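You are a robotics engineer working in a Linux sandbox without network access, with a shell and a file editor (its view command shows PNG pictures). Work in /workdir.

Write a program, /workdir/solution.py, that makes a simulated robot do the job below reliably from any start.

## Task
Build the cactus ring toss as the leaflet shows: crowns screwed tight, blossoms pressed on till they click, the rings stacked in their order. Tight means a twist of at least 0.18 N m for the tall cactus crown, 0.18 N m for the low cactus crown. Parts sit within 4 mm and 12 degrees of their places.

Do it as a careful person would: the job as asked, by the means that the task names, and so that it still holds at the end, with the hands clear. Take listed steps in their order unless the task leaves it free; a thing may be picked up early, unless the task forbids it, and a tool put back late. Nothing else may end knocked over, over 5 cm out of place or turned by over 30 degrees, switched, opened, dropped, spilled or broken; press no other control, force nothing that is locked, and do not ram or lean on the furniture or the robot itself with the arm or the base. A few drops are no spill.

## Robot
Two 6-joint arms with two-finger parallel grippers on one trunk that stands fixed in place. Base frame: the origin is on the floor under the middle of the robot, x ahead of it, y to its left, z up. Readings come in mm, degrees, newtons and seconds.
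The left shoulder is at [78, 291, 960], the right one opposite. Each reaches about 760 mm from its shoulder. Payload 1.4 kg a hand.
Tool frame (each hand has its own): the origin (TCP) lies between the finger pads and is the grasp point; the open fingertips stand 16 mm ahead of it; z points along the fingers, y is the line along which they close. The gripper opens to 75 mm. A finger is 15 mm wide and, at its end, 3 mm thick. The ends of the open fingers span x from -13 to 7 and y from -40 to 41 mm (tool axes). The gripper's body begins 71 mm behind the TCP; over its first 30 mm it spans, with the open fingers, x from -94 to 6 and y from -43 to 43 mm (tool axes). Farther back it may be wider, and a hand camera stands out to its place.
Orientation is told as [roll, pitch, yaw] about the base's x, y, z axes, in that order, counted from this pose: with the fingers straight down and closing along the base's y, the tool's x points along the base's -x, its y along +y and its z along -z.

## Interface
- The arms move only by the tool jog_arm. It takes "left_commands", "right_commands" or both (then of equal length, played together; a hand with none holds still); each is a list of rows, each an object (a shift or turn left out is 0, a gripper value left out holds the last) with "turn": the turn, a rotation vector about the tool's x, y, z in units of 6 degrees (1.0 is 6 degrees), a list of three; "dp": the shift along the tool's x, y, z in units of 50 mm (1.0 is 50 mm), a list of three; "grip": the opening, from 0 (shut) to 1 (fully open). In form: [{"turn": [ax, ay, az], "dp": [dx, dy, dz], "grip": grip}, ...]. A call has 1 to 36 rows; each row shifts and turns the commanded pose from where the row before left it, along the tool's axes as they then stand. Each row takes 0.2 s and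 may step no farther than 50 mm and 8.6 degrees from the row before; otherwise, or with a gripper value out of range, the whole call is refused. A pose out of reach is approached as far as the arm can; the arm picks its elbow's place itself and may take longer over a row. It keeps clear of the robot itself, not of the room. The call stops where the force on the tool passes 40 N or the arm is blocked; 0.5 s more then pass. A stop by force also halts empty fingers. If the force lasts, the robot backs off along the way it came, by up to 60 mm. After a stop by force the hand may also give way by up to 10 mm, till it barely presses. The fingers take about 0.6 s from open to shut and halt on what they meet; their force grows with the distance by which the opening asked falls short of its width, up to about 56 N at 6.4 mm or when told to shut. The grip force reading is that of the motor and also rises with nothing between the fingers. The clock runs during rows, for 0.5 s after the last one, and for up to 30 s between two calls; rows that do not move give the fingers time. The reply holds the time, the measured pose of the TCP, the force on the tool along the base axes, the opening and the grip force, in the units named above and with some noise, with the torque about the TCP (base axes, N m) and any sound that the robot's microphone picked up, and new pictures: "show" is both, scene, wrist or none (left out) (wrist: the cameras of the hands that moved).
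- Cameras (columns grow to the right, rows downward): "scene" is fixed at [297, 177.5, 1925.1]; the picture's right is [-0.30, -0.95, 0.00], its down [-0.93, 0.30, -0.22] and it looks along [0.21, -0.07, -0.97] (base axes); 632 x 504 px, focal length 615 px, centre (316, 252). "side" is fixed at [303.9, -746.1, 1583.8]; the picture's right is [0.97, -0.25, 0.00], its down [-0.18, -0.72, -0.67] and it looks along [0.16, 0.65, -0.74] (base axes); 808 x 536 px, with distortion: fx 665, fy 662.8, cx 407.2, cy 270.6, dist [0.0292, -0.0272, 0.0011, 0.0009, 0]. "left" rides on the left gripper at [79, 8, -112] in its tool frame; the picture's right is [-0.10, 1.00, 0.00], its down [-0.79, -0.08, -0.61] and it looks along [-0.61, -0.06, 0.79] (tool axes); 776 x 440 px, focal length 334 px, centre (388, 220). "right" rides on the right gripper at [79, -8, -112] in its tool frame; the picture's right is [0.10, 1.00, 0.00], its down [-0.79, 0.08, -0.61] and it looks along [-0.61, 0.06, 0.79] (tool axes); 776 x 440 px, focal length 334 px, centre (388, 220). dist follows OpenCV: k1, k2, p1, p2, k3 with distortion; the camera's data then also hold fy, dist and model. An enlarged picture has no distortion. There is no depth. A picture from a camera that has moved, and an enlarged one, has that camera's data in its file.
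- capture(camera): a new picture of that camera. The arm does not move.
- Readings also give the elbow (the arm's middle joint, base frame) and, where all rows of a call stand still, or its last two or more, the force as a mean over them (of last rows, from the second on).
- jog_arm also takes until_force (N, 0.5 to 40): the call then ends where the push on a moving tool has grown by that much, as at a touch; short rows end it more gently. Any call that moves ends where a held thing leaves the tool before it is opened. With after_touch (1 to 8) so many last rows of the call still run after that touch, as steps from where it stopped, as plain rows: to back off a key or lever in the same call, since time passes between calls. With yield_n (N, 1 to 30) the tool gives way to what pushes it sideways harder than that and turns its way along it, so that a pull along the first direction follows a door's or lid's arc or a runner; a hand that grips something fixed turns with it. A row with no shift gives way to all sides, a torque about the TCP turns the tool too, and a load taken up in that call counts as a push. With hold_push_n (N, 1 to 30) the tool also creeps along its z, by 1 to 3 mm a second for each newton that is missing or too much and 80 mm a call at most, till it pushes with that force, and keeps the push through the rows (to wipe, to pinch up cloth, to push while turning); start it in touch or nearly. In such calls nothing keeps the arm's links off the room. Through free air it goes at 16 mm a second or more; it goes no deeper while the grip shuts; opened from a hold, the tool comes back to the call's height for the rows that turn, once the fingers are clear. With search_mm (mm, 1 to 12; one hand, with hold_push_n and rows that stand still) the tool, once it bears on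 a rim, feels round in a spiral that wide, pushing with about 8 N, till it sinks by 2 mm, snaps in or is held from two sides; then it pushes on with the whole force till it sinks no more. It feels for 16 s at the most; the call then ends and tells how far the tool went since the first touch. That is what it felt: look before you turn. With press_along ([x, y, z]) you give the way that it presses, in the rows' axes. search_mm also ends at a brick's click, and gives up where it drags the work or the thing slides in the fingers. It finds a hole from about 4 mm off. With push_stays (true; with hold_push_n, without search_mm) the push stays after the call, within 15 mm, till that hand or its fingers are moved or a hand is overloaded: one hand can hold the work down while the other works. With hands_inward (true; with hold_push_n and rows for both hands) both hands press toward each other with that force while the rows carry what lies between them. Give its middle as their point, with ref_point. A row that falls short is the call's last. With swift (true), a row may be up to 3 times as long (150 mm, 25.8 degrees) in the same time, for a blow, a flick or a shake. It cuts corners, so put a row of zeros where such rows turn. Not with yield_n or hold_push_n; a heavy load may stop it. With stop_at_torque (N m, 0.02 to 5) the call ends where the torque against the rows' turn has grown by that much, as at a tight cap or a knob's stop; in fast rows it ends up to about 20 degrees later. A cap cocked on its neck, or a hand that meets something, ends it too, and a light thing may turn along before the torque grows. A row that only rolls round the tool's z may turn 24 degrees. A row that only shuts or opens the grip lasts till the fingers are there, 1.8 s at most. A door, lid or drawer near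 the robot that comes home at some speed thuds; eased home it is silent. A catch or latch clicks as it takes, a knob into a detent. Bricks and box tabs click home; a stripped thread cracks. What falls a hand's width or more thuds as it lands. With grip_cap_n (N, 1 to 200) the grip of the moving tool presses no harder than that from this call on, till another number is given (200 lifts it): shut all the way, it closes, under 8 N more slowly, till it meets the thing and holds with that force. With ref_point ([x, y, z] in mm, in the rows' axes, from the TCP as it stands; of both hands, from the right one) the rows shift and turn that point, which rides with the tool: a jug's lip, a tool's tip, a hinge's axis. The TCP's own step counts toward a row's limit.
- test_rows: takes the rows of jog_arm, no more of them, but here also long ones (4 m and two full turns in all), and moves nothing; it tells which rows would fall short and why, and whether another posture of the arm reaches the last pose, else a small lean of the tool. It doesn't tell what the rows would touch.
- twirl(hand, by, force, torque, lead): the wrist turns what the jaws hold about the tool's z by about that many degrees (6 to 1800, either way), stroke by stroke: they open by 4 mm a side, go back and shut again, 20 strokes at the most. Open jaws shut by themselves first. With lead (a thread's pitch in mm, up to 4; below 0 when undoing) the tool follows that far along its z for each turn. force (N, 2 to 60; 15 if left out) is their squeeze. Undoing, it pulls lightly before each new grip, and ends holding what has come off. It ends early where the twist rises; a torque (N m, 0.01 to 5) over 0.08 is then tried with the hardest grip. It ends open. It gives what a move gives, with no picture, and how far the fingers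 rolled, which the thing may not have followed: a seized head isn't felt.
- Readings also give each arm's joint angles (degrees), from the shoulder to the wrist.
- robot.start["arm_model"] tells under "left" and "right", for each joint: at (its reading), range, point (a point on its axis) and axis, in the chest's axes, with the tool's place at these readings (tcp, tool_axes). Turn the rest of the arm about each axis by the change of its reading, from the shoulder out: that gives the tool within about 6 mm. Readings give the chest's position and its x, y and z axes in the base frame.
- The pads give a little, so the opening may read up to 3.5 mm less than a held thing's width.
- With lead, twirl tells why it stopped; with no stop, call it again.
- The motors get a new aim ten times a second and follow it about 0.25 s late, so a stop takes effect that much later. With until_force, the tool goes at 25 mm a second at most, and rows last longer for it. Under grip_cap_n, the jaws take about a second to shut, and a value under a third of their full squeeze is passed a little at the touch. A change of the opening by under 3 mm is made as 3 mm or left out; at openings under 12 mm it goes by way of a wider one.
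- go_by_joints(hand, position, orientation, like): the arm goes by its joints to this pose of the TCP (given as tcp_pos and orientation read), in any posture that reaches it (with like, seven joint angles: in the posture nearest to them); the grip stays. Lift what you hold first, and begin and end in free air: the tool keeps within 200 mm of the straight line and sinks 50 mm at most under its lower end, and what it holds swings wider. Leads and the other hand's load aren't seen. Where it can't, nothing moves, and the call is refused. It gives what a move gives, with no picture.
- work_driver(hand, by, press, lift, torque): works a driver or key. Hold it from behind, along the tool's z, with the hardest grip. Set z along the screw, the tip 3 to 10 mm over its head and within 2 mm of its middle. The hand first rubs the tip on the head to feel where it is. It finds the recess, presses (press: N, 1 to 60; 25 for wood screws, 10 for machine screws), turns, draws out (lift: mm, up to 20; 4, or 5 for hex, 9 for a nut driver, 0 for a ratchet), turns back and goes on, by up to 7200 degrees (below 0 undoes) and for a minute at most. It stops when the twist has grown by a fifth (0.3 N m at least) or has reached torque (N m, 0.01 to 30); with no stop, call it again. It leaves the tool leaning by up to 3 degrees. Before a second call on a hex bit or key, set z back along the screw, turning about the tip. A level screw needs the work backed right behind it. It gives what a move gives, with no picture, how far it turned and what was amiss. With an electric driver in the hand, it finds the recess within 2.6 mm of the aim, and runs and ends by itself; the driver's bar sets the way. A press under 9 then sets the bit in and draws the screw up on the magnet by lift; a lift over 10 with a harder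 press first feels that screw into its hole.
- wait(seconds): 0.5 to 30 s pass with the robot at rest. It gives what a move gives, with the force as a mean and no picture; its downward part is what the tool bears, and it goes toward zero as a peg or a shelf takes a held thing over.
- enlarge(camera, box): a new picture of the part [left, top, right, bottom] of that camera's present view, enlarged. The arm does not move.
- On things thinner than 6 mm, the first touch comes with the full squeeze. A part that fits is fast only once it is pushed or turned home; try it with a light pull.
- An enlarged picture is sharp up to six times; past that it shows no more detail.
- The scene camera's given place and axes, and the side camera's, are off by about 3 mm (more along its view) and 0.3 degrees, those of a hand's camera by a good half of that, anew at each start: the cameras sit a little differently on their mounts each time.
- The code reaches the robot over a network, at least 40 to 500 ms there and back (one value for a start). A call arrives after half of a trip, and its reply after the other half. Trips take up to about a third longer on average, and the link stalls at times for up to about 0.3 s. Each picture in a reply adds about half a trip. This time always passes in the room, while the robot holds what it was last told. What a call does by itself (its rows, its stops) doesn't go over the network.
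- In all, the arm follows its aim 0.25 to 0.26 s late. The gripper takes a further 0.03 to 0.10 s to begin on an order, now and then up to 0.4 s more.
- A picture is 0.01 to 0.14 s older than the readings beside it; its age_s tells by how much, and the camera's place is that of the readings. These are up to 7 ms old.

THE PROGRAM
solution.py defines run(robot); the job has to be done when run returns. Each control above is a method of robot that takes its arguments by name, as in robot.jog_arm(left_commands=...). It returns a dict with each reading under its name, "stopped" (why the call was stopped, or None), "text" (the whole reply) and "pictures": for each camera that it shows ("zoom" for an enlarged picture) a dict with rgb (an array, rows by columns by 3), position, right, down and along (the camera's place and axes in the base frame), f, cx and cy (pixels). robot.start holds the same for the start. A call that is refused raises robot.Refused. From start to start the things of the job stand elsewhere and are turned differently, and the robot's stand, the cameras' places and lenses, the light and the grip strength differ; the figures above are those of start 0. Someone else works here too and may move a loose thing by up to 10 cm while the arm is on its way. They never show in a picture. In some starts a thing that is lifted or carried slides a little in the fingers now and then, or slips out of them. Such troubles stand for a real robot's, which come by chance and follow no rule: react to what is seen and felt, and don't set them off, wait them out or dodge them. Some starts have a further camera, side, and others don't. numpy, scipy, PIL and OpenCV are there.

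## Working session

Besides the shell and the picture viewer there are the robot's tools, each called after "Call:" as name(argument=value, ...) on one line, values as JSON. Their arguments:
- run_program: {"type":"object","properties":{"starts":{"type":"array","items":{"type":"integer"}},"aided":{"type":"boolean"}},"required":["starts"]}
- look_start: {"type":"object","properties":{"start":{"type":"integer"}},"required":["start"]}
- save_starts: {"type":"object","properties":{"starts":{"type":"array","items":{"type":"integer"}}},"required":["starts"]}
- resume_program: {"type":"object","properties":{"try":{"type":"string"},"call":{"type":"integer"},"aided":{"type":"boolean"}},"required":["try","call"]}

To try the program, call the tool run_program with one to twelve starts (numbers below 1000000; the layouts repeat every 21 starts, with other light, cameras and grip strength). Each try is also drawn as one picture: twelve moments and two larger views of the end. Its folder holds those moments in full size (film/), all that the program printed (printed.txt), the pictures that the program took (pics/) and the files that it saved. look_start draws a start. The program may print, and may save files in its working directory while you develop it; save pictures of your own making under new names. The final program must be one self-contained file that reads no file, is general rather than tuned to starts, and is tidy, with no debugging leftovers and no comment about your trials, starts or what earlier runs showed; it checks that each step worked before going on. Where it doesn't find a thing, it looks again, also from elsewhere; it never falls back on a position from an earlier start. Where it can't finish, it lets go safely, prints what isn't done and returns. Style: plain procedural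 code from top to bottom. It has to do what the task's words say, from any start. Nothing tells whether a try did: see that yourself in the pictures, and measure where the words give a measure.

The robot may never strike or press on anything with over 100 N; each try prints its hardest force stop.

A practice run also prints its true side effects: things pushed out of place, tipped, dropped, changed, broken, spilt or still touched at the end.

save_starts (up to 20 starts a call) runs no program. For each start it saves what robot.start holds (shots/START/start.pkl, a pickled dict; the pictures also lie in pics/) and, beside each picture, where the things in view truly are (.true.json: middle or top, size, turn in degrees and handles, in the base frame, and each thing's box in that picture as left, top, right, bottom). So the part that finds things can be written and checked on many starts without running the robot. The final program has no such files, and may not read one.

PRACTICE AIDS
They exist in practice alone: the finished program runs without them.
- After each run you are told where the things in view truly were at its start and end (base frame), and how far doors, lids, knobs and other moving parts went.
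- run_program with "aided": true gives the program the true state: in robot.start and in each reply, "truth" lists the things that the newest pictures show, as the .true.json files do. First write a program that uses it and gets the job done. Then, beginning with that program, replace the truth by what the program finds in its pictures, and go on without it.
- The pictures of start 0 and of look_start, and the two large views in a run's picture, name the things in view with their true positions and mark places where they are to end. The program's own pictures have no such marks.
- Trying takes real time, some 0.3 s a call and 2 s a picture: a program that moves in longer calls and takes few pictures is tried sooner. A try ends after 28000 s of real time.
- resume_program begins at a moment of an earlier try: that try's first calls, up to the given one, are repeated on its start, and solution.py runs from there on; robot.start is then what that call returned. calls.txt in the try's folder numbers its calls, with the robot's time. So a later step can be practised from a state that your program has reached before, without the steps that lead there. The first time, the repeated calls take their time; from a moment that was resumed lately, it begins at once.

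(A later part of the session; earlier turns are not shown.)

```bash
cd /workdir; cat src/p1_base.py src/p2_vision.py
```

```text
"""Build the cactus ring toss.

The scene camera and both hand cameras feed one map of the table, in which every thing is a solid model
fitted to its coloured outline. Each part is fetched with a planned grasp (set down and taken anew where
one grasp can't do it), lined up over its post under two cameras, put on, and checked.
Lengths are in mm, angles in degrees, poses are 4 x 4 matrices.
"""
import heapq

import cv2
import numpy as np
from scipy.optimize import least_squares
from scipy.sparse import csr_matrix
from scipy.sparse.csgraph import dijkstra
from scipy.spatial.transform import Rotation


class Record:
    """A bundle of named values."""

    def __init__(self, **fields):
        self.__dict__.update(fields)


class Trouble(Exception):
    """Something did not go as planned, so the step is begun afresh."""


world = Record()

# ---------------------------------------------------------------- poses

X, Y, Z = range(3)
DOWN = np.diag([-1.0, 1, -1, 1])
norm = np.linalg.norm
inverse = np.linalg.inv


def unit(v):
    return v / (norm(v, axis=-1, keepdims=True) + 1e-9)


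def shift(p):
    p = np.asarray(p, float)
    T = np.broadcast_to(np.eye(4), p.shape[:-1] + (4, 4)).copy()
    T[..., :3, 3] = p
    return T


def turn(axis, degrees):
    a = np.radians(degrees)
    T = shift(np.zeros(np.shape(a) + (3,)))
    i, j = (axis + 1) % 3, (axis + 2) % 3
    T[..., i, i] = T[..., j, j] = np.cos(a)
    T[..., j, i], T[..., i, j] = np.sin(a), -np.sin(a)
    return T


def tool(p, yaw, tilt, roll=0):
    """The tool at p, its fingers tilted from straight down towards the bearing yaw."""
    return shift(p) @ turn(Z, yaw) @ turn(Y, -np.asarray(tilt)) @ turn(Z, roll) @ DOWN


def raised(T, height):
    return shift(np.multiply.outer(height, [0, 0, 1])) @ T


def swung(T, centre, degrees):
    return shift(centre) @ turn(Z, degrees) @ shift(-centre) @ T


def placed(T, points):
    return points @ np.swapaxes(T[..., :3, :3], -1, -2) + T[..., None, :3, 3]


def local(T, points):
    return (points - T[:3, 3]) @ T[:3, :3]


def nudged(T, step):
    """T shifted by step[:3] and turned about its own origin by step[3:], both in world axes."""
    moved = shift(T[:3, 3] + step[:3])
    moved[:3, :3] = Rotation.from_rotvec(step[3:], degrees=True).as_matrix() @ T[:3, :3]
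    return moved


def gap(A, B):
    """The step that takes B to A."""
    return np.r_[A[:3, 3] - B[:3, 3], Rotation.from_matrix(A[:3, :3] @ B[:3, :3].T).as_rotvec(degrees=True)]


def bearing(v):
    return np.degrees(np.arctan2(v[..., 1], v[..., 0]))


def heading(degrees):
    return turn(Z, degrees)[..., :3, 0]


def wrapped(angle, period=360):
    return (angle + period / 2) % period - period / 2


def combinations(*axes):
    return [a.ravel() for a in np.meshgrid(*axes, indexing='ij')]


# ---------------------------------------------------------------- the things, as signed distances

OTHER, TABLE, GREEN, LIME, WOOD, YELLOW, ORANGE, RED, PINK, BLUE, WHITE = range(11)
TALL_POST, MID_POST, PEG = -105.5, 15.0, 130.0
BOARD_TOP, RACK_TOP, STUD = 24.0, 12.0, 14


# Points on a finger's inner face, with a little to spare, in tool axes.
PAD = np.array([[x, 0, z] for z in range(16, -41, -4) for x in np.linspace(9, 0.9 * z - 21, 9)])


def span(a, b):
    return np.sqrt(a * a + b * b)


def corner(a, b):
    return np.minimum(np.maximum(a, b), 0) + span(np.maximum(a, 0), np.maximum(b, 0))


def column(across, z, low, high):
    return corner(across, np.abs(z - (low + high) / 2) - (high - low) / 2)


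def plate(x, y, z, half_x, half_y, rounding, height):
    return column(corner(np.abs(x) - half_x + rounding, np.abs(y) - half_y + rounding) - rounding, z, 0, height)


def drum(radius, height):
    return lambda x, y, z: column(span(x, y) - radius, z, 0, height)


def dome(radius, height, cap):
    def shape(x, y, z):
        bulge = np.cbrt((span(x, y) / radius) ** 3 + (np.maximum(z - height + cap, 0) / cap) ** 3)
        return corner((bulge - 1) * radius, -z)
    return shape


def ring_shape(x, y, z):
    return corner(np.abs(span(x, y) - 25) - 1.2, np.abs(z - 5.5) - 2.7) - 2.8


def limb_shape(x, y, z):
    aside = corner(x - 30, 30 - z) - 18
    tube = np.sqrt(aside ** 2 + y ** 2 + np.maximum(z - 52, 0) ** 2) - 10
    return np.minimum(column(span(x, y) - 16.3, z, 0, 25.3), np.maximum(tube, 8 - x))


def board_shape(x, y, z):
    distance = np.minimum(plate(x, y, z, 179.8, 61.8, 41, BOARD_TOP), column(span(x - PEG, y) - 5, z, 5, 45))
    for post, top in ((TALL_POST, 136), (MID_POST, 88)):
        distance = np.minimum(distance, column(np.maximum(np.abs(x - post), np.abs(y)) - 6, z, 5, top))
    return distance


def rack_shape(x, y, z):
    pegs = span(np.minimum(np.abs(x), np.abs(np.abs(x) - 70)), y) - 4.5
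    return np.minimum(plate(x, y, z, 99.5, 55, 5, RACK_TOP), column(pegs, z, 5, 40))


def slope(shape, points):
    steps = np.vstack([np.eye(3), -np.eye(3)]) * 0.3
    values = shape(*np.moveaxis(points[:, None] + steps, -1, 0))
    return unit(values[:, :3] - values[:, 3:])


def spread(points, count):
    """That many of the points, evenly spaced."""
    chosen, distance = [0], norm(points - points[0], axis=1)
    while len(chosen) < count:
        chosen.append(distance.argmax())
        distance = np.minimum(distance, norm(points - points[chosen[-1]], axis=1))
    return points[chosen]


def round_grips(radius, holds, axis=np.eye(4), spins=np.arange(0, 360, 15)):
    """Tool poses (in the part's frame) that close across a round section, with the width held and a drawback.

    Each hold gives the height on the axis, how far ahead of the TCP the pads touch there, and its drawback.
    """
    hold, spin, tilt = combinations(range(len(holds)), spins, np.arange(-126, 127, 6))
    height, ahead, drawback = np.array(holds)[hold].T
    poses = axis @ tool(np.outer(height, [0, 0, 1]), spin, tilt) @ shift(np.outer(ahead, [-0.15, 0, -1]))
    return poses, np.full(len(poses), 2.0 * radius), drawback


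def kind(name, colour, shape, rests, grips=(), pins=(), size=70, fine=1.8):
    """A kind of thing: its colour and shape, how it can lie on a level top and how it can be gripped."""
    grid = np.arange(-size, size, fine)
    points = np.column_stack(combinations(grid, grid[np.abs(grid) < 70], grid[(grid > -3) & (grid < 140)]))
    points = points[np.abs(shape(*points.T) + fine / 4) < fine / 2]
    normals = slope(shape, points)
    skin = points - normals * shape(*points.T)[:, None]
    middle = (skin.min(0) + skin.max(0)) / 2

    grips = [np.concatenate(values) for values in zip(*grips)] or [None] * 3
    if shape is limb_shape:
        # The fingers must shut on what they aim at, and not on something thicker beside it.
        free = [shape(*placed(T, np.vstack([PAD + [0, half, 0], PAD - [0, half, 0]])).T).min() > 0
                for T, half in zip(grips[0], grips[1] / 2 + 0.8)]
        grips = [values[free] for values in grips]
        # At a pinch the hub's flat faces can be taken askew: the part then turns to suit the fingers.
        poses, widths, drawbacks = (values[grips[1] == 26] for values in grips)
        for lean in shift([0, 0, 7]) @ turn(X, [-14, 14]) @ shift([0, 0, -7]):
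            grips = [np.concatenate(pair) for pair in zip(grips, (poses @ lean, widths, drawbacks + 9))]

    def solid(x, y, z):
        distance = shape(x, y, z)
        for at, top in pins:
            distance = np.minimum(distance, column(span(x - at, y) - 4, z, 5, top))
        return distance

    return Record(name=name, colour=colour, shape=shape, solid=solid, skin=skin, middle=middle, height=skin[:, 2].max(),
                  round=colour != WOOD and shape is not limb_shape,
                  half=skin.max(0) - middle + [0, 0, 15 * bool(pins)],
                  radius=norm(skin - middle, axis=1).max(), sparse=spread(skin, 40),
                  probes=(skin - 1.5 * normals)[::max(1, len(skin) // 300)],
                  rests=[raised(R, -placed(R, skin)[:, 2].min()) for R in rests],
                  grips=grips[0], widths=grips[1], drawbacks=grips[2])


def all_kinds():
    upright, lying = np.eye(4), turn(Y, 90)
    ribs, around = np.arange(15, 360, 30), np.arange(0, 360, 15)
    limb_rests = [turn(Y, 8) @ turn(X, 90), turn(Y, 8) @ turn(X, -90), turn(Y, 12), upright]
    limb_grips = [round_grips(10, [(44, 3, 0.4), (44, 8, 0.8), (44, 11.5, 2)], shift([48, 0, 0]), np.r_[around, 82, 98, 262, 278]),
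                  round_grips(10, [(0, 3, 0.6), (0, 8, 1.5)], shift([42.7, 0, 17.3]) @ turn(Y, 45)),
                  round_grips(10, [(0, 3, 0.2), (0, 8, 0.6), (0, 11.5, 2)], shift([29, 0, 12]) @ turn(Y, 90)),
                  round_grips(16.5, [(13, 4, 0), (13, 9, 0.6)], spins=[-15, 15, 165, 195]),
                  round_grips(13, [(0, 4, 2), (0, 9, 2)], shift([-5, 0, 12.6]) @ turn(Y, 90), [90, 270])]
    kinds = [
        kind('board', WOOD, board_shape, [upright], pins=((TALL_POST, 150), (MID_POST, 102)), size=186, fine=5),
        kind('rack', WOOD, rack_shape, [upright], size=106, fine=3.5),
        kind('long trunk', GREEN, drum(16.1, 40), [upright, lying],
             [round_grips(16.5, [(20, 4, 0.1), (29, 3, 0), (33, 9, 1.5)], spins=ribs)]),
        kind('short trunk', GREEN, drum(16.1, 22), [upright, lying],
             [round_grips(16.5, [(14, 4, 0), (13, 9, 0.5)], spins=ribs)]),
        kind('cactus arm', GREEN, limb_shape, limb_rests, limb_grips),
        kind('tall crown', GREEN, dome(16.6, 58, 21), [lying, upright],
             [round_grips(16.5, [(22, 4, 0), (34, 4, 0.2)])], [(0, 65)]),
        kind('low crown', GREEN, dome(16.5, 34, 21), [lying, upright],
             [round_grips(16.5, [(14, 4, 0), (14, 9, 0.5)])], [(0, 41)]),
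        kind('barrel', LIME, dome(17.9, 64, 18.5), [upright, lying], [round_grips(18.5, [(28, 3, 0), (42, 3, 0.1), (45, 9, 1.5)])])]
    for name, colour in (('pink', PINK), ('yellow', YELLOW)):
        kinds.append(kind(name + ' blossom', colour, drum(12.3, 10), [upright], [round_grips(12, [(9.5, 9, 0)])]))
    for name, colour in (('red', RED), ('orange', ORANGE), ('white', WHITE), ('blue', BLUE)):
        kinds.append(kind(name + ' ring', colour, ring_shape, [upright], [round_grips(29, [(9.5, 9, 0)])]))
    return {k.name: k for k in kinds}


KINDS = all_kinds()
NUMBERS = {'long trunk': 2, 'cactus arm': 3}

# How far a pose may stray from what is expected of it: x, y, z and turns about them.
FIXED = np.full(6, 1e-3)
RESTING = np.array([30, 30, 0.5, 1, 1, 30])
LEVEL = np.array([30, 30, 0.1, 0.05, 0.05, 30])
LEANING = np.array([30, 30, 8, 20, 20, 30])
MOUNTED = np.array([0.5, 0.5, 1, 0.7, 0.7, 2])
IN_HAND = np.array([3, 3, 3, 2.5, 2.5, 2.5])
ON_POST = np.array([1, 1, 4, 2, 2, 4])
LANDMARK = np.array([1, 1, 0.5, 1, 1, 1.5])
UNCALIBRATED = np.array([15, 15, 15, 5, 5, 5])
CALIBRATED = np.array([2, 2, 2, 0.3, 0.3, 0.3])


def posed(T, play, **fields):
    """A thing or camera at T, which is expected to be there within the given play."""
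    return Record(T=T.copy(), expected=T.copy(), play=play, **fields)


def new_thing(what, T, play):
    """A thing on the map. Where the board or a hand carries it, seat is its pose on that carrier."""
    return posed(T, play, kind=what, carrier=None, seat=None, score=1.0, usual=1.0)


def family(what):
    return what.name.split()[-1]


def middle_of(thing):
    return placed(thing.T, thing.kind.middle[None])[0]


def loose_parts():
    return [t for t in world.things if not t.carrier and t.kind.grips is not None]


def assembly():
    """The board and what has been put on it."""
    return [world.board] + [t for t in world.things if t.carrier is world.board]


def with_landmarks(things):
    """These things, and copies of all others, which steady a fit without the map being changed by it."""
    return things + [new_thing(t.kind, t.T, LANDMARK) for t in world.things if t not in things]


# ---------------------------------------------------------------- pictures

HUES = ((WOOD, 245, 300, 0.19), (GREEN, 185, 231, 0.45), (LIME, 231, 258, 0.5), (YELLOW, 258, 277, 0.56),
        (YELLOW, 258, 284, 0.85), (ORANGE, 292, 325, 0.55), (ORANGE, 284, 325, 0.85), (RED, 340, 375, 0.55),
        (PINK, 18, 55, 0.25), (BLUE, 115, 170, 0.45))


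def square(size):
    return np.ones((size, size), np.uint8)


def sample(image, xy, how=cv2.INTER_LINEAR):
    xy = xy.astype(np.float32)
    return cv2.remap(image, xy[..., 0], xy[..., 1], how)


def filled(mask):
    contours = cv2.findContours(mask.astype(np.uint8), cv2.RETR_EXTERNAL, cv2.CHAIN_APPROX_SIMPLE)[0]
    return cv2.drawContours(np.zeros(mask.shape, np.uint8), contours, -1, 1, -1) > 0


def colour_labels(rgb, camera):
    """Name each pixel's colour, judged against the table's own tint in this camera."""
    logs = np.log(cv2.GaussianBlur(rgb, (0, 0), 0.8).astype(np.float32) + 4)
    u, v, light = logs[..., 0] - logs[..., 1], logs[..., 2] - logs[..., 1], logs[..., 1]
    vivid = ((u < -0.4) & ((v < -0.15) | (v > 0.3)) | (u > 0.9)) & (light > 3.2)
    vivid = cv2.morphologyEx(vivid.astype(np.uint8), cv2.MORPH_OPEN, square(5))
    top = cv2.dilate(vivid, square(31)) > cv2.dilate(vivid, square(13))
    top &= (u > 0.06) & (u < 0.36) & (np.abs(v) < 0.18) & (light > 4)
    tints = world.tints.setdefault(camera, [])
    if top.sum() > 1500:
        tints.append([np.median(u[top]), np.median(v[top])])
    u0, v0 = np.median(tints, axis=0) if tints else (0.2, 0.0)
    u, v = u - u0, v - v0
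    strength, hue = np.hypot(u, v), np.degrees(np.arctan2(v, u))
    labels = np.where((strength < 0.16) & (u > -0.105) & (light > 3.5), TABLE, OTHER).astype(np.uint8)
    table = (labels == TABLE).astype(np.float32)
    level = (cv2.blur(table * light, (61, 61)) + 0.05) / (cv2.blur(table, (61, 61)) + 0.01)
    labels[(u <= -0.105) & (u > -0.42) & (np.abs(v) < 0.2) & (light > level - 0.12)] = WHITE
    for colour, low, high, least in HUES:
        labels[((hue - low) % 360 < high - low) & (strength > least) & (light > 2.6)] = colour
    if camera == 'scene':
        # From afar the yellow blossom is as pale as wood, but it is small and bright.
        count, patches, boxes, _ = cv2.connectedComponentsWithStats(np.isin(labels, (WOOD, YELLOW)).astype(np.uint8))
        bright = (np.abs(hue + 89) < 8) & (strength > 0.36) & (light > level - 0.15)
        small = (np.bincount(patches[bright], minlength=count) > 0.25 * boxes[:, 4]) & (boxes[:, 2:4].max(1) < 80)
        labels[small[patches]] = YELLOW
    labels[filled(labels == GREEN) & (labels == OTHER)] = GREEN
    for petals in (PINK, YELLOW):
        labels[filled(labels == petals)] = petals
    return labels


def camera_pose(picture):
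    T = shift(picture['position'])
    T[:3, :3] = Rotation.from_matrix(np.column_stack([picture[k] for k in ('right', 'down', 'along')])).as_matrix()
    return T


def new_view(picture, camera, eye):
    labels = colour_labels(picture['rgb'], camera)
    return Record(camera=camera, eye=eye, rgb=picture['rgb'], labels=labels, outlines={}, f=picture['f'],
                  centre=np.array([picture['cx'], picture['cy']]) - 0.5)
< truncated lines 369-462 >
... t in things if t.kind.colour == colour):
            to = middle_of(thing) - origin
            near[thing] = np.flatnonzero((d @ to > 20) & (to @ to - (d @ to) ** 2 < (thing.kind.radius + gate) ** 2))
            keep[near[thing][::1 + len(near[thing]) // (400 if colour == WOOD else 110)]] = True
        for thing, index in near.items():
            index = index[keep[index]]
            if len(index) > 4:
                miss, points = graze(thing, origin, d[index])
                least[index] = np.minimum(least[index], miss)
                tried.append((thing, index, miss, points))
        for thing, index, miss, points in tried:
            own = (miss <= least[index]) & (miss < gate)
            if thing.play is ON_POST or thing.play is MOUNTED:
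                # The post cuts a notch into the outline of a part that sits on it.
                off_axis = unit(np.cross(d[index], thing.T[:3, 2])) @ (origin - thing.T[:3, 3])
                own &= (np.abs(off_axis) > 10) | (miss > -0.7) | (beyond[index] != WOOD)
            index, miss, points = index[own], miss[own], points[own]
            own = ~covered(view, things, d[index], beyond[index], placed(thing.T, points))
            index, miss, points = index[own], miss[own], points[own]
            if len(index) > 4:
                out = slope(thing.kind.shape, points) @ thing.T[:3, :3].T
                out = unit(out - d[index] * (out * d[index]).sum(1, keepdims=True))
                points = placed(thing.T, points)
                found.append(Record(thing=thing, miss=miss, points=points, out=out, beyond=beyond[index],
                                    facing=((out @ view.eye.T[:3, :2]) * normals[index]).sum(1) > 0.5,
                                    pixel=norm(points - origin, axis=1) / view.f))
    return found


def fit(views, things, scales=(6, 4, 2.5, 1.5, 1, 0.6, 0.5), eyes=True, focus=None):
    """Move the things, and the cameras too, till the models agree with the outlines, above all near the focus."""
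    nodes = list(things) + (list({id(v.eye): v.eye for v in views}.values()) if eyes else [])
    slots = {node: np.arange(6 * i, 6 * i + 6) for i, node in enumerate(nodes)}
    for scale in scales:
        ties = np.eye(6 * len(nodes))
        for thing in (t for t in things if t.carrier):
            thing.expected = thing.carrier.T @ thing.seat
            if thing.carrier in slots:
                lever = np.radians(np.cross(np.eye(3), thing.T[:3, 3] - thing.carrier.T[:3, 3])).T
                ties[np.ix_(slots[thing], slots[thing.carrier])] = -np.eye(6) - np.pad(lever, ((0, 3), (3, 0)))
        springs = ties.T * np.concatenate([node.play ** -2.0 for node in nodes])
        H, pull = springs @ ties, springs @ np.concatenate([gap(node.T, node.expected) for node in nodes])
        for view in views:
            for m in matches(view, things, 3 * scale + 3):
                # An edge against the dark may be that of a shadow, on the table or on the thing itself.
                shady = (m.beyond == OTHER) & ((m.points[:, 2] < world.table + 5) | (m.miss < -0.3 * m.pixel - 0.2))
                weight = np.where(shady, 0.15, 1) * m.facing
                weight /= (1 + m.miss ** 2 / (scale ** 2 + m.pixel ** 2)) ** 2
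                if focus is not None:
                    weight /= 1 + (norm(m.points - focus, axis=1) / 60) ** 2
                weight /= (0.04 + 0.25 * m.pixel ** 2 + 0.1 * scale ** 2) * (1 + weight.sum() / 25)
                movers = [(m.thing, -1)] + [(view.eye, 1)] * eyes
                J = np.hstack([sign * np.hstack([m.out, np.radians(np.cross(m.points - node.T[:3, 3], m.out))])
                               for node, sign in movers])
                if m.thing.kind.round:
                    J[:, 3:6] -= np.outer(J[:, 3:6] @ m.thing.T[:3, 2], m.thing.T[:3, 2])
                # The outline as a whole may come out a little fat or thin.
                swell, firmness = J.T @ weight, weight.sum() + 1 / (0.04 + 0.25 * m.pixel.mean() ** 2)
                slot = np.concatenate([slots[node] for node, _ in movers])
                H[np.ix_(slot, slot)] += J.T @ (J * weight[:, None]) - np.outer(swell, swell) / firmness
                pull[slot] += J.T @ (weight * m.miss) - swell * (weight @ m.miss) / firmness
        steps = -np.linalg.solve(H, pull)
        for node, slot in slots.items():
            node.T, node.firmness = nudged(node.T, steps[slot]), H[np.ix_(slot, slot)]
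    for thing in things:
        thing.expected = nudged(thing.expected, gap(thing.T, thing.expected) * (thing.play > 5))


def spill(view, thing, rivals):
    """The share of the thing's rim past which its colour goes on, with no rival to account for it."""
    origin, middle = view.eye.T[:3, 3], middle_of(thing)
    grid = np.linspace(-1, 1, 24) * (thing.kind.radius + 10)
    points = middle + np.column_stack(combinations(grid, grid)) @ np.linalg.svd((middle - origin)[None])[2][1:]
    d = unit(points - origin)
    miss = graze(thing, origin, d)[0] - 1.5 - 1.5 * norm(middle - origin) / view.f
    rim = (miss > 0) & (miss < thing.kind.radius / 5)
    d = d[rim & (seen_labels(view, points) == thing.kind.colour)]
    for rival in rivals:
        d = d[graze(rival, origin, d)[0] > 3] if len(d) else d
    return len(d) / (rim.sum() + 1)


def cover(view, thing):
    """The shares of the thing's place in the picture that show its colour, and that show bare ground."""
    labels = seen_labels(view, placed(thing.T, thing.kind.probes))
    own = labels == thing.kind.colour
    return own.mean(), np.mean(~own & ((labels == TABLE) | (labels == WOOD)))


def sharpness(view, thing):
    return 1 / (0.5 + norm(middle_of(thing) - view.eye.T[:3, 3]) / view.f)


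def best_views(views, thing):
    """The four views that show the thing best, each from another place."""
    ranked = sorted(views, key=lambda v: sum(cover(v, thing)) ** 3 * sharpness(v, thing))
    last = {v.eye: v for v in ranked}
    return [v for v in ranked[::-1] if last[v.eye] is v][:4]


def agreement(views, thing, glimpse=0.15):
    """How well the pictures bear the thing out (0 to 1), and how much of it they show (in whole views)."""
    colour = thing.kind.colour
    ground = (TABLE,) if colour == WOOD else (TABLE, WOOD)
    rivals = [t for t in world.things if t.kind.colour == colour and t is not thing]
    total = shown = weights = 0.0
    for view in views:
        own, bare = cover(view, thing)
        if own + bare < glimpse:
            continue
        close = 0.0
        for m in matches(view, rivals + [thing], 8):
            if m.thing is thing:
                hit = m.facing / (1 + (m.miss ** 2 / (1 + 2 * m.pixel ** 2)) ** 2)
                stray = np.isin(m.beyond, ground) | (colour == WOOD) & (m.beyond == OTHER) & (m.miss < -3)
                close = hit.sum() / (np.maximum(hit, stray).sum() + 1)
        weight = (own + bare) ** 2 * sharpness(view, thing)
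        if thing.kind.name.endswith('crown'):
            pin = placed(thing.T, np.array([[0, 0, thing.kind.height + 3]]))
            close *= 1 - 0.15 * (seen_labels(view, pin)[0] == TABLE)
        total += weight * close * own / (own + bare) * (1 - spill(view, thing, rivals))
        weights += weight
        shown += own + bare
    return total / (weights + 1e-9), shown


# ---------------------------------------------------------------- finding things

PART_COLOURS = (GREEN, LIME, YELLOW, ORANGE, RED, PINK, BLUE, WHITE)
ANY_WAY = shift(np.zeros((500, 3)))
ANY_WAY[:, :3, :3] = Rotation.random(500, 1).as_matrix()


def ground_under(point):
    for thing in world.things:
        if thing.kind.colour == WOOD and thing.kind.shape(*local(thing.T, point)[:2], 6.0) < 0:
            return world.table + (BOARD_TOP if thing is world.board else RACK_TOP)
    return world.table


def explained(view, colour):
    mask = np.zeros(view.labels.shape, np.uint8)
    for thing in world.things:
        if thing.kind.colour == colour:
            paint(mask, view, placed(thing.T, thing.kind.skin[::7]), 4 + thing.kind.radius / 25)
    return mask


def guesses(view, seed, what, poses, count):
    """Slide the kind's silhouette over the picture near the seed, in each pose; the best fits first."""
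    cells, cell = 80, max(2.4, what.radius / 22)
    origin = view.eye.T[:3, 3]
    axes = np.linalg.svd((seed - origin)[None])[2][1:]
    window = seed + (np.moveaxis(np.indices((cells, cells)), 0, -1) - cells // 2) * cell @ axes
    labels = seen_labels(view, window)
    own = labels == what.colour
    fresh = own & (sample(explained(view, what.colour), pixels(view, window), cv2.INTER_NEAREST) == 0)
    bare = ~own & ((labels == TABLE) | (labels == WOOD))
    spectra = np.fft.rfft2(np.array([fresh + 0.3 * (own & ~fresh) - 1.0 * bare, fresh], np.float32))
    slide = np.fft.fftfreq(cells, 1 / cells)
    allowed = np.hypot(*np.meshgrid(slide, slide)) * cell < min(what.radius + 5, 130)
    found = []
    for T in poses:
        points = (what.skin - what.middle) @ T[:3, :3].T
        body = np.zeros((cells, cells), np.uint8)
        body[tuple(np.round(points @ axes.T / cell).astype(int).T + cells // 2)] = 1
        rim = cv2.dilate(body, square(5)) - body
        both = np.fft.rfft2(np.array([body, rim], np.float32)).conj()
        scores = np.fft.irfft2(spectra[0] * both[0] - spectra[1] * both[1]) * allowed / body.sum()
        i, j = np.unravel_index(scores.argmax(), scores.shape)
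        towards = seed + np.array([slide[i], slide[j]]) * cell @ axes - origin
        z = (world.table if what.colour == WOOD else ground_under(origin + towards)) - points[:, 2].min()
        middle = origin + towards * (z - origin[2]) / min(towards[2], -1)
        found.append((scores[i, j], shift(middle - placed(T, what.middle[None])[0]) @ T))
    best = []
    for score, T in sorted(found, key=lambda f: -f[0]):
        if len(best) < count and all(norm(gap(T, U)[3:]) > 25 for _, U in best):
            best.append((score, T))
    return best


def merit(thing):
    """A small model can hide inside a big thing's outline, so size counts too."""
    return thing.score + thing.kind.radius / 300


def identify(views, view, seed, kinds):
    """The thing of these kinds that best explains the blob at the seed, judged in all the views."""
    def tried(what, T, play):
        thing = new_thing(what, T, play)
        fit(views, [thing], (4, 2.5, 1.5, 1, 0.6), eyes=False)
        thing.score, thing.shown = agreement(views, thing)
        thing.score -= 0.04 * (play is LEANING)
        return thing

    starts = []
    for what in kinds:
        for rest in what.rests:
            level = rest[2, 2] ** 2 > 0.999 and what.name not in ('board', 'rack', 'cactus arm')
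            poses = turn(Z, np.arange(0, 360, 360 if level else 10)) @ rest
            starts += [(score + what.radius / 300, what, T) for score, T in guesses(view, seed, what, poses, 4)]
    starts.sort(key=lambda s: -s[0])
    starts = [s for s in starts[:12] if s[0] > max(0.15, starts[0][0] - 0.25)]
    if not starts:
        return None
    views = best_views(views, new_thing(*starts[0][1:], RESTING))
    found = [tried(what, T, LEVEL if what.colour == WOOD else RESTING) for _, what, T in starts]
    best, limb = max(found, key=merit), KINDS['cactus arm']
    if best.score < 0.88 and best.kind.colour != WOOD:
        found += [tried(t.kind, t.T, LEANING) for t in sorted(found, key=merit)[-3:]]
        if limb in kinds and max(t.score for t in found) < 0.85:
            found += [tried(limb, T, LEANING) for _, T in guesses(view, seed, limb, ANY_WAY, 12)]
    return max(found, key=merit)


def on_table(point):
    """Whether a part could be there: before the robot, within reason, and not on the leaflet."""
    inside = 120 < point[0] < 950 and abs(point[1]) < 750
    return inside and all(fence.kind.solid(*local(fence.T, point)) > 0 for fence in world.fences)


def blobs(view, colour):
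    """Points on the table where the view shows this colour and the map has nothing to account for it."""
    mask = ((view.labels == colour) & (explained(view, colour) == 0)).astype(np.uint8)
    mask = cv2.morphologyEx(mask, cv2.MORPH_CLOSE, square(3))
    depth = cv2.distanceTransform(mask, cv2.DIST_L2, 3)
    least, most = (14, 80) if colour == WOOD else (6, 32) if colour in (GREEN, LIME) else (2.5, 17)
    _, patches, boxes, _ = cv2.connectedComponentsWithStats(mask)
    seeds = []
    for _ in range(60):
        _, width, _, xy = cv2.minMaxLoc(depth)
        if width < 1.3 or len(seeds) > 11:
            break
        point = at_height(view, np.array([xy], float), world.table + 12)[0]
        scale = view.f / norm(point - view.eye.T[:3, 3])
        patch = patches[xy[1], xy[0]]
        if colour == WHITE and not 30 < boxes[patch, 2:4].max() / scale < 130:
            depth[patches == patch] = 0
            continue
        cv2.circle(depth, xy, int(max(2 * width, (100 if colour == WOOD else 30) * scale, 8)), 0, -1)
        around = point + heading(np.arange(0, 360, 10)) * (110 if colour == WOOD else 50)
        whole = colour == WOOD or view is world.overview or np.mean([in_picture(view, p) for p in around]) > 0.85
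        if least < width / scale < most and scale > 0.35 and whole and on_table(point):
            if np.mean(seen_labels(view, around) == TABLE) > 0.2 or ground_under(point) > world.table:
                seeds.append(point)
    return seeds


def lacking(colour, sure):
    """The kinds of this colour of which the map holds too few for sure."""
    found = [t.kind for t in world.things if t.score > sure or t.carrier]
    return [k for k in KINDS.values() if k.colour == colour and found.count(k) < NUMBERS.get(k.name, 1)]


def discover(views, colours=PART_COLOURS):
    """Add to the map what the views show and it lacks."""
    for colour in colours:
        for view in views:
            for seed in blobs(view, colour):
                kinds = lacking(colour, 0.9 if colour == GREEN else 0.7)
                near = [t for t in world.things if t.kind.colour == colour]
                if kinds and all(graze(t, view.eye.T[:3, 3], rays(view, pixels(view, seed[None])))[0] > 2 for t in near):
                    thing = identify(views, view, seed, kinds)
                    if thing and thing.score > (0.4 if colour == GREEN else 0.55) and thing.shown > 0.45:
                        admit(thing)


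def admit(thing):
    """Put a thing on the map, unless a better one fills its room or is the only one of its kind."""
    def clash(other):
        same = other.kind is thing.kind and thing.kind.colour != GREEN
        return same or np.mean(other.kind.shape(*local(other.T, placed(thing.T, thing.kind.probes)).T) < -2) > 0.15

    rivals = [t for t in world.things if clash(t)]
    if all(not t.carrier and merit(t) < merit(thing) for t in rivals):
        world.things = [t for t in world.things if t not in rivals] + [thing]
        if thing.kind.name == 'board':
            world.board = thing
```

```bash
cd /workdir; sed -n 60,160p src/p2_vision.py
```

```text
def new_view(picture, camera, eye):
    labels = colour_labels(picture['rgb'], camera)
    return Record(camera=camera, eye=eye, rgb=picture['rgb'], labels=labels, outlines={}, f=picture['f'],
                  centre=np.array([picture['cx'], picture['cy']]) - 0.5)


def pixels(view, points):
    p = local(view.eye.T, points)
    return np.clip(view.centre + view.f * p[..., :2] / np.maximum(p[..., 2:], 1), -9999, 9999)


def in_picture(view, point, border=0.0):
    return (np.abs(pixels(view, point[None])[0] / view.rgb.shape[1::-1] - 0.5) < 0.5 - border).all()


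def rays(view, xy):
    return unit(np.column_stack([(xy - view.centre) / view.f, np.ones(len(xy))])) @ view.eye.T[:3, :3].T


def at_height(view, xy, z):
    origin, d = view.eye.T[:3, 3], rays(view, xy)
    return origin + d * (z - origin[2]) / np.minimum(d[:, 2:], -1e-3)


def seen_labels(view, points):
    """The colours seen at these points; OTHER where the picture doesn't tell."""
    xy = pixels(view, points).reshape(-1, points.shape[-2], 2)
    return sample(view.labels, xy, cv2.INTER_NEAREST).reshape(points.shape[:-1])


def paint(mask, view, centres, radii):
    depths = local(view.eye.T, centres)[:, 2]
    for xy, radius, depth in zip(pixels(view, centres), np.broadcast_to(radii, depths.shape), depths):
        if depth > 1.5 * radius:
            cv2.circle(mask, (int(xy[0]), int(xy[1])), int(radius * view.f / depth + 1), 1, -1)


def outline(view, colour):
    """Edge points of a colour to a fraction of a pixel, their outward normals and the colour outside."""
    if colour not in view.outlines:
        mask = cv2.morphologyEx((view.labels == colour).astype(np.uint8), cv2.MORPH_OPEN, square(3))
        contours = [c[::2, 0] for c in cv2.findContours(mask, cv2.RETR_LIST, cv2.CHAIN_APPROX_NONE)[0] if len(c) > 14]
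        xy = np.vstack(contours + [np.zeros((0, 2), int)])[:30000]
        xy = xy[((xy > 4) & (xy < np.array(mask.shape[::-1]) - 5)).all(1)]
        if len(xy) == 0:
            view.outlines[colour] = xy, xy, np.zeros(0, int)
            return view.outlines[colour]
        soft = cv2.GaussianBlur(mask.astype(np.float32), (0, 0), 1.6)
        x, y = xy.T
        normals = unit(np.column_stack([soft[y, x - 1] - soft[y, x + 1], soft[y - 1, x] - soft[y + 1, x]]))
        across = xy[:, None] + normals[:, None] * np.arange(-2.5, 3.6, 0.5)[:, None]
        tones = sample(view.rgb.astype(np.float32), across)
        tones -= 0.8 * tones.mean(2, keepdims=True)
        inner, outer = tones[:, :2].mean(1, keepdims=True), tones[:, -2:].mean(1, keepdims=True)
        share = ((tones - outer) * (inner - outer)).sum(2) / (((inner - outer) ** 2).sum(2) + 1e-6)
        edge = 0.5 * np.clip(share, 0, 1).sum(1) - 2.75
        beyond = sample(view.labels, across[:, -1:], cv2.INTER_NEAREST)[:, 0]
        view.outlines[colour] = xy + normals * edge[:, None], normals, beyond
    return view.outlines[colour]


# ---------------------------------------------------------------- fitting models to outlines

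def graze(thing, origin, directions):
    """By how much each ray misses the thing (below 0: cuts into it), and where it comes nearest."""
    what = thing.kind
    start, d = local(thing.T, origin), directions @ thing.T[:3, :3]
    along = d @ (what.middle - start)
    offsets = np.linspace(-what.radius, what.radius, 40 if what.colour == WOOD else 14)
    for _ in range(4):
        tried = along[:, None] + offsets
        distance = what.shape(*(start[i] + tried * d[:, i:i + 1] for i in range(3)))
        best = np.arange(len(d)), distance.argmin(1)
        along, offsets = tried[best], np.linspace(-1, 1, 7) * (offsets[1] - offsets[0])
    return distance[best], start + along[:, None] * d


def covered(view, things, directions, beyond, points):
    """Which of these outline points are where a part of another colour stands before them."""
    origin, hidden = view.eye.T[:3, 3], np.zeros(len(points), bool)
    for thing in (t for t in things if t.kind.colour != WOOD):
        index = np.flatnonzero(beyond == thing.kind.colour)
        if len(index):
            miss, nearest = graze(thing, origin, directions[index])
            lead = ((points[index] - placed(thing.T, nearest)) * directions[index]).sum(1)
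            hidden[index] |= (miss < 4) & (lead > 0)
    return hidden


def matches(view, things, gate):
    """For each thing, the outline points that lie nearer to it than to any other of its colour."""
    origin, found = view.eye.T[:3, 3], []
    for colour in {t.kind.colour for t in things}:
        xy, normals, beyond = outline(view, colour)
        d, least, tried = rays(view, xy), np.full(len(xy), np.inf), []
        keep = np.zeros(len(xy), bool)
        near = {}
        for thing in (t for t in things if t.kind.colour == colour):
            to = middle_of(thing) - origin
            near[thing] = np.flatnonzero((d @ to > 20) & (to @ to - (d @ to) ** 2 < (thing.kind.radius + gate) ** 2))
            keep[near[thing][::1 + len(near[thing]) // (400 if colour == WOOD else 110)]] = True
```

```bash
cd /workdir; cat src/p3_arms.py
```

```text
# ---------------------------------------------------------------- the arms

LOWEST = np.array([-140, -88, 19, -88, -88, -118])
HIGHEST = np.array([140, 118, 175, 88, 88, 118])
BACKLASH = np.array([0.165, 0, 0, 0, 0.07, 0.05])  # degrees by which a joint trails its motor
LAG = BACKLASH + [0.2, 0.8, 0.45, 0.45, 0.4, 0.25]  # and, with the motor's friction, its command
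SAG = np.array([0, 0.05, 0.1, 0, 0, 0])
STIFFNESS = np.array([1.4, 1.4, 1.4, 0.26, 0.175, 0.175])  # N m per degree
UPPER_ARM, FOREARM, CRANK, WRIST, HAND = 264.0, 252.24, 13.76, 74.0, np.array([44, 0, 166.3])
FULL_OPENING = 75.0


def links(q):
    """Upper arm, forearm, wrist and tool, seen from the shoulder, at the joint angles q."""
    upper = turn(Z, q[..., 0]) @ shift([20, 0, 0]) @ turn(Y, q[..., 1])
    fore = upper @ shift([0, 0, UPPER_ARM]) @ turn(Y, q[..., 2] - CRANK)
    wrist = fore @ shift([0, 0, FOREARM]) @ turn(Y, q[..., 3] + CRANK)
    return upper, fore, wrist, wrist @ shift([0, 0, WRIST]) @ turn(X, q[..., 4]) @ turn(Z, q[..., 5]) @ shift(HAND)


def angles(T, least_bend=0):
    """Joint angles for a tool pose seen from the shoulder; one out of reach gets the least bend of the elbow."""
    centre = T[..., :3, 3] - T[..., :3, :3] @ HAND
    swing = bearing(centre)
    M = turn(Z, -swing)[..., :3, :3] @ T[..., :3, :3]
    pitch = np.arctan2(M[..., 0, 2], M[..., 2, 2]) % (2 * np.pi)
    out = norm(centre[..., :2], axis=-1) - 20 - WRIST * np.sin(pitch)
    up = centre[..., 2] - WRIST * np.cos(pitch)
    bend = np.arccos(np.clip((out ** 2 + up ** 2 - UPPER_ARM ** 2 - FOREARM ** 2) / (2 * UPPER_ARM * FOREARM), -1, 1))
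    bend = np.maximum(bend, np.radians(least_bend))
    lean = np.arctan2(out, up) - np.arctan2(FOREARM * np.sin(bend), UPPER_ARM + FOREARM * np.cos(bend))
    rest = [lean, bend, pitch - lean - bend, -np.arcsin(np.clip(M[..., 1, 2], -1, 1)),
            np.arctan2(M[..., 1, 0], M[..., 1, 1])]
    return np.stack([swing, *np.degrees(rest)], axis=-1) + [0, 0, CRANK, -CRANK, 0, 0]


def flex(q):
    """Degrees by which the arm's own weight bends its joints."""
    upper, fore, pitch = np.moveaxis(np.radians(np.cumsum(q[..., 1:4], -1) - [0, CRANK, 0]), -1, 0)
    aside = np.radians(q[..., 4])
    hand = np.sin(pitch) * (1 + np.cos(aside)) / 2
    elbow = 0.15 * np.sin(fore) + 0.06 * hand
    return np.stack([0 * hand, elbow + 0.28 * np.sin(upper), elbow, 0.7 * hand, 0.8 * np.sin(aside) * np.cos(pitch),
                     0 * hand], -1)


def frames(arm, q):
    return [arm.drift @ arm.base @ link for link in links(q + arm.offsets + flex(q))]


def tool_at(arm, q):
    return frames(arm, q)[3]


def joints_for(arm, T):
    q = angles(inverse(arm.drift @ arm.base) @ T, LOWEST[2] + 1 + arm.offsets[2] - CRANK) - arm.offsets
    return q - flex(q)


def leeway(q):
    """Degrees left to the nearest joint limit. The last few of the elbow's add no reach to speak of."""
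    return np.minimum(q - LOWEST - [0, 0, 6, 0, 0, 0], HIGHEST - q).min(-1)


def read_pose(reply, name):
    T = shift(reply[name + '_tcp_pos'])
    T[:3, :3] = Rotation.from_euler('xyz', reply[name + '_orientation'], degrees=True).as_matrix()
    return T @ DOWN


def new_arm(name, side):
    start = world.robot.start
    shoulder = shift([60, 300 * side, 960])
    q = angles(inverse(shoulder) @ read_pose(start, name))
    mount = inverse(read_pose(start, name)) @ camera_pose(start['pictures'][name])
    return Record(name=name, side=side, shoulder=shoulder, base=shoulder, drift=np.eye(4), offsets=np.zeros(6),
                  given_mount=mount, mount=mount, q=q, goal=q, command=q, opening=start[name + '_opening'],
                  held=None, grasp=None, gape=FULL_OPENING, escape=None, calibrated=False)


def other(arm):
    return world.arms[arm is world.arms[0]]


# ---------------------------------------------------------------- keeping clear

# Balls that fill the hand: x, y, z, radius. A finger's y counts from its inner face.
FINGER = np.array([[-3, 1.5, 13, 1.5], [5, 1.5, 13, 1.5], [4, 3, 3, 3.5], [-4, 3, 3, 3.5], [-12, 3, 3, 3.5],
                   [2, 5, -11, 5.5], [-10, 5, -11, 5.5], [-23, 4, -11, 4.5], [0, 7.5, -27, 8], [-18, 7.5, -27, 8],
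                   [-36, 6, -27, 6.5], [-4, 11, -45, 11], [-26, 11, -45, 11], [-50, 9, -44, 9], [-70, 8, -52, 8],
                   [-86, 11, -58, 11], [-5, 20, -60, 11], [-32, 20, -60, 11], [-60, 20, -60, 11], [-86, 24, -58, 9]])
PALM = np.array([[x, y, -73, 13] for x in (-6, -44, -82) for y in (-31, 0, 31)]
                + [[-44, 0, z, 31] for z in (-100, -135, -170)]
                + [[x, 4, -119, 7] for x in (0, 20, 40, 60)] + [[82, 8, -117, 17]])
LIMBS = (np.array([[0, 0, 90, 45], [0, 0, 170, 45], [0, 0, 264, 58]]),
         np.array([[0, 0, 70, 50], [0, 0, 135, 45], [0, 0, 195, 40], [0, 0, 252, 40]]),
         np.array([[0, 0, 35, 38], [-48, 0, 74, 34], [-75, 0, 74, 34]]))


def hand_balls(tools, opening, side):
    """Centres (one set for each tool pose) and radii of balls that fill a hand."""
    finger = FINGER[:, :3] + np.outer(np.broadcast_to(opening, len(tools)) / 2, [0, 1, 0])[:, None]
    groups = finger, finger * [1, -1, 1], PALM[:, :3] * [1, side, 1]
    return np.concatenate([placed(tools, g) for g in groups], axis=1), np.r_[FINGER[:, 3], FINGER[:, 3], PALM[:, 3]]


def balls(arm, q, opening, load=True):
    """Centres (one set for each row of q) and radii of balls that fill the arm and what it holds."""
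    chain = frames(arm, q)
    groups = [(placed(frame, limb[:, :3]), limb[:, 3]) for frame, limb in zip(chain, LIMBS)]
    groups.append(hand_balls(chain[3], opening, arm.side))
    if arm.held and load:
        groups.append((placed(chain[3] @ arm.grasp, arm.held.kind.sparse), np.full(40, 2)))
    return np.concatenate([g[0] for g in groups], axis=1), np.concatenate([g[1] for g in groups])


def headroom(points, radii):
    """For each set of balls, the room over the table. The fingertips may come very near to it."""
    return ((points[..., 2] - world.table - radii) * np.where(radii < 4, 4, 1)).min(-1)


def box_distance(x, y, z, half):
    return corner(corner(np.abs(x) - half[0], np.abs(y) - half[1]), np.abs(z) - half[2])


def room(points, radii, things, enough=30.0):
    """For each set of balls, the least distance to these things, as far as it is less than enough."""
    flat, sizes = points.reshape(-1, 3), np.tile(radii, len(points))
    x, y, z = flat.T.copy()
    least = np.full(len(flat), enough)
    for thing in things:
        middle, half = middle_of(thing), np.abs(thing.T[:3, :3]) @ thing.kind.half + enough
        near = np.flatnonzero(np.abs(y - middle[1]) - sizes < half[1])
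        near = near[np.maximum(np.abs(x[near] - middle[0]) - half[0], z[near] - middle[2] - half[2]) < sizes[near]]
        if len(near):
            distance = thing.kind.solid(*local(thing.T, flat[near]).T.copy()) - sizes[near]
            least[near] = np.minimum(least[near], distance)
    return least.reshape(len(points), -1).min(1)


def clearance(arm, q, opening, things=None, load=True, partner=None, enough=30.0):
    """For each row of q, the distance to the nearest obstacle. partner: postures of the other arm to avoid."""
    points, radii = balls(arm, q, opening, load)
    beam = local(arm.base @ shift([-2, -300 * arm.side, -92]), points[:, 4:])
    beam = box_distance(*np.moveaxis(beam, -1, 0), [123, 420, 26]) - radii[4:] - 6
    # Behind the board the room may overhang the table, so nothing high goes there.
    back = world.back[0] - 0.09 * np.abs(points[..., 1] - world.back[1])
    overhang = corner(back + 3 - points[..., 0], world.table + 348 - points[..., 2]) - radii
    if partner is not None and arm.calibrated:
        overhang *= 3  # it is reckoned with room to spare, so a way past it needs no further margin
    least = np.minimum(np.minimum(overhang.min(1), beam.min(1)), headroom(points, radii))
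    things = [t for t in (world.things if things is None else things) if t is not arm.held]
    least = np.minimum(least, room(points, radii, things + world.fences, enough))
    if partner is not None:
        theirs, sizes = balls(other(arm), partner, other(arm).opening)
        for centre, size in zip(theirs[:, sizes > 8].reshape(-1, 3), np.tile(sizes[sizes > 8], len(theirs))):
            least = np.minimum(least, (norm(points - centre, axis=-1) - radii).min(1) - size - 25)
    return least


# ---------------------------------------------------------------- moving

def follow_motors(arm, pose):
    """Where the joints have been drawn to, now that the motors stand as for this pose of the tool."""
    motors = angles(inverse(arm.shoulder) @ pose)
    arm.q = np.clip(arm.q, motors - BACKLASH, motors + BACKLASH)


def take_readings(reply):
    world.reply = reply
    for arm in world.arms:
        follow_motors(arm, read_pose(reply, arm.name))
        arm.opening = reply[arm.name + '_opening']


def rows_to(arm, commands):
    """The rows that take the arm's command through these joint angles."""
    rows = []
    for command in commands:
        step = gap(links(command)[3], links(arm.command)[3])
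        pieces = int(max(norm(step[:3]) / 46, norm(step[3:]) / 7.8)) + 1
        poses = links(np.linspace(arm.command, command, pieces + 1))[3]
        for move in inverse(poses[:-1]) @ poses[1:]:
            rows.append({'dp': (move[:3, 3] / 50).tolist(),
                         'turn': (Rotation.from_matrix(move[:3, :3]).as_rotvec(degrees=True) / 6).tolist()})
        arm.command = command
    return rows


def rows_along(arm, path, extra=0):
    """Rows for a path of joint angles, each joint led by as much as its friction holds it back."""
    path = np.vstack([arm.goal, path])
    lead = LAG * np.tanh(np.diff(path, axis=0) / 0.02) - SAG
    for arm.goal in path:
        arm.q = np.clip(arm.q, arm.goal - 0.7, arm.goal + 0.7)
    return rows_to(arm, np.clip(path[1:] + lead + extra, LOWEST + 0.5, HIGHEST - 0.5))


def start_afresh(arm):
    """The robot has made the arm's measured pose its command."""
    arm.goal = arm.command = angles(inverse(arm.shoulder) @ read_pose(world.reply, arm.name))


def play(arm, rows, **options):
    for first in range(0, len(rows), 36):
        take_readings(world.robot.jog_arm(**{arm.name + '_commands': rows[first:first + 36]}, **options))
        if world.reply['stopped']:
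            for each in world.arms:
                start_afresh(each)
            raise Trouble(world.reply['stopped'])


def eased(count):
    share = np.arange(1, count + 1) / count
    return share - 0.7 * np.sin(2 * np.pi * share) / (2 * np.pi)


def joints_along(arm, poses):
    """Joint angles for tool poses that are in reach or very nearly so."""
    path = np.clip(joints_for(arm, poses), LOWEST + 0.6, HIGHEST - 0.6)
    if max(norm(gap(A, B) * [1, 1, 1, 1.5, 1.5, 1.5]) for A, B in zip(tool_at(arm, path), poses)) > 4:
        raise Trouble('a pose is out of reach')
    return path


def straight(arm, T, speed):
    """Joint angles along the straight way from the arm's goal to T, at about that many mm a second."""
    start = tool_at(arm, arm.goal)
    step = gap(T, start)
    count = int(max(norm(step[:3]), 4 * norm(step[3:])) / (0.2 * speed)) + 1
    return joints_along(arm, np.array([nudged(start, step * share) for share in eased(count)]))


def glide(arm, T, speed=60):
    play(arm, rows_along(arm, straight(arm, T, speed)))


def settle(arm, tolerance=1.2):
    """In free air, work off what the joints still lack of their goal."""
    for _ in range(3):
        step = gap(tool_at(arm, arm.goal), tool_at(arm, arm.q))
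        if norm(step[:3] * [1, 1, 0.7]) < tolerance:
            break
        lack = arm.goal - arm.q
        way = np.sign(lack) * (np.abs(lack) > [0.06, 0.12, 0.12, 0.2, 0.2, 0.4])
        lead = np.maximum(way * (arm.command - arm.goal + 0.8 * lack), way * (0.75 * way * LAG - SAG))
        play(arm, rows_to(arm, [np.where(way, arm.goal + way * np.minimum(lead, LAG + 1.5), arm.command)]))


def set_fingers(arm, opening, **options):
    play(arm, [{'grip': min(opening / FULL_OPENING, 1.0)}], **options)


def route(arm, goal):
    """Joint angles, from the arm's present goal on, between which the way to this goal is free, or None.

    The way keeps well above and away from things if it can, and comes closer only where it has to.
    """
    ends = np.array([arm.goal, goal])
    tools = tool_at(arm, ends)
    partner = other(arm).q[None]
    at_ends = clearance(arm, ends, arm.opening, partner=partner)
    offsets = [(50, 0, 0), (110, 0, 0), (190, 0, 0), (20, 45, 0), (35, 70, 0), (110, 80, 0), (35, 150, 0), (110, 170, 0),
               (0, 50, 0), (5, 130, 0), (-15, 80, 0), (0, -70, 0), (50, -50, 0), (40, 20, 70), (40, 20, -70)]
    vias = [shift(heading(swing + 90) * aside - heading(swing) * back + [0, 0, up]) @ T
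            for swing, T in zip(ends[:, 0], tools) for up, back, aside in offsets]
    vias += [tool(arm.shoulder[:3, 3] + heading(a) * out + [0, 0, up], a, tilt)
             for a in (*ends[:, 0], ends[:, 0].mean(), -15 * arm.side)
             for out, up, tilt in ((280, 50, 20), (380, 40, 35), (350, -90, 20), (480, -80, 45))]
    vias = joints_for(arm, np.array(vias))
    vias = vias[leeway(vias) > 2]
    nodes = np.vstack([ends, vias[clearance(arm, vias, arm.opening, partner=partner) > 3]])

    def length(a, b):
        return norm((nodes[a] - nodes[b]) * [9, 8, 6, 4, 3, 2])

    def risk(a, b):
        path = np.linspace(nodes[a], nodes[b], int(length(a, b) / 12) + 3)
        away = tool_at(arm, path)[:, None, :3, 3] - tools[:, :3, 3]
        free = clearance(arm, path, arm.opening, partner=partner)
        for care, cost in ((1, 0), (0.5, 500), (0.15, 2000))[:3 if arm.calibrated else 1]:
            high = (away[..., 2] > 0.6 * care * norm(away[..., :2], axis=-1) - 12).any(1)
            high |= away[:, 0, 2] + tools[0, 2, 3] > world.table + 110
            margin = (np.minimum(at_ends, 3 + 5 * care) - 2 + 0.1 * care * norm(away, axis=-1)).min(1)
            if high.all() and (free > np.minimum(margin, 14 if arm.calibrated else 28)).all():
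                return cost
        return np.inf

    queue, done = [(0.0, 0.0, [0], True)], set()
    while queue and queue[0][0] < np.inf:
        guess, cost, way, checked = heapq.heappop(queue)
        if way[-1] in done:
            continue
        if not checked:
            extra = risk(*way[-2:])
            heapq.heappush(queue, (guess + extra, cost + extra, way, True))
        elif way[-1] == 1:
            return nodes[way]
        else:
            done.add(way[-1])
            for i in set(range(len(nodes))) - done:
                so_far = cost + length(way[-1], i) + 60
                heapq.heappush(queue, (so_far + length(i, 1), so_far, way + [i], False))
    return None


def travel(arm, goal):
    """Go to these joint angles by a free way."""
    def miss():
        return norm(gap(tool_at(arm, arm.goal), tool_at(arm, arm.q))[:3])

    if np.abs(goal - arm.goal).max() < 0.05:
        return
    way, path = route(arm, np.clip(goal, LOWEST + 0.6, HIGHEST - 0.6)), []
    if way is None:
        raise Trouble('no free way for the %s arm' % arm.name)
    for a, b in zip(way, way[1:]):
        steps = np.array([gap(B, A) for poses in [links(np.linspace(a, b, 9))[3]] for A, B in zip(poses, poses[1:])])
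        count = max(norm(steps[:, :3], axis=1).max() / 3.5, norm(steps[:, 3:], axis=1).max() / 0.7, np.abs(b - a).max() / 5.5)
        path.append(a + np.outer(eased(int(count) + 2), b - a))
    play(arm, rows_along(arm, np.vstack(path)))
    if miss() > 15:
        # Rows may have fallen short, so the command is set anew: where it should be if that is near.
        if miss() > 70:
            start_afresh(arm)
        T = arm.shoulder @ links(arm.command)[3] @ DOWN
        take_readings(world.robot.go_by_joints(
            hand=arm.name, position=T[:3, 3].tolist(), like=world.reply[arm.name + '_joint angles'],
            orientation=Rotation.from_matrix(T[:3, :3]).as_euler('xyz', degrees=True).tolist()))
        if miss() > 30 or np.abs(goal - arm.goal).max() > 2:
            raise Trouble('the %s arm did not get where it was sent' % arm.name)


def park(arm):
    travel(arm, angles(inverse(arm.shoulder) @ tool([215, 550 * arm.side, 1030], 55 * arm.side, 10)))
```

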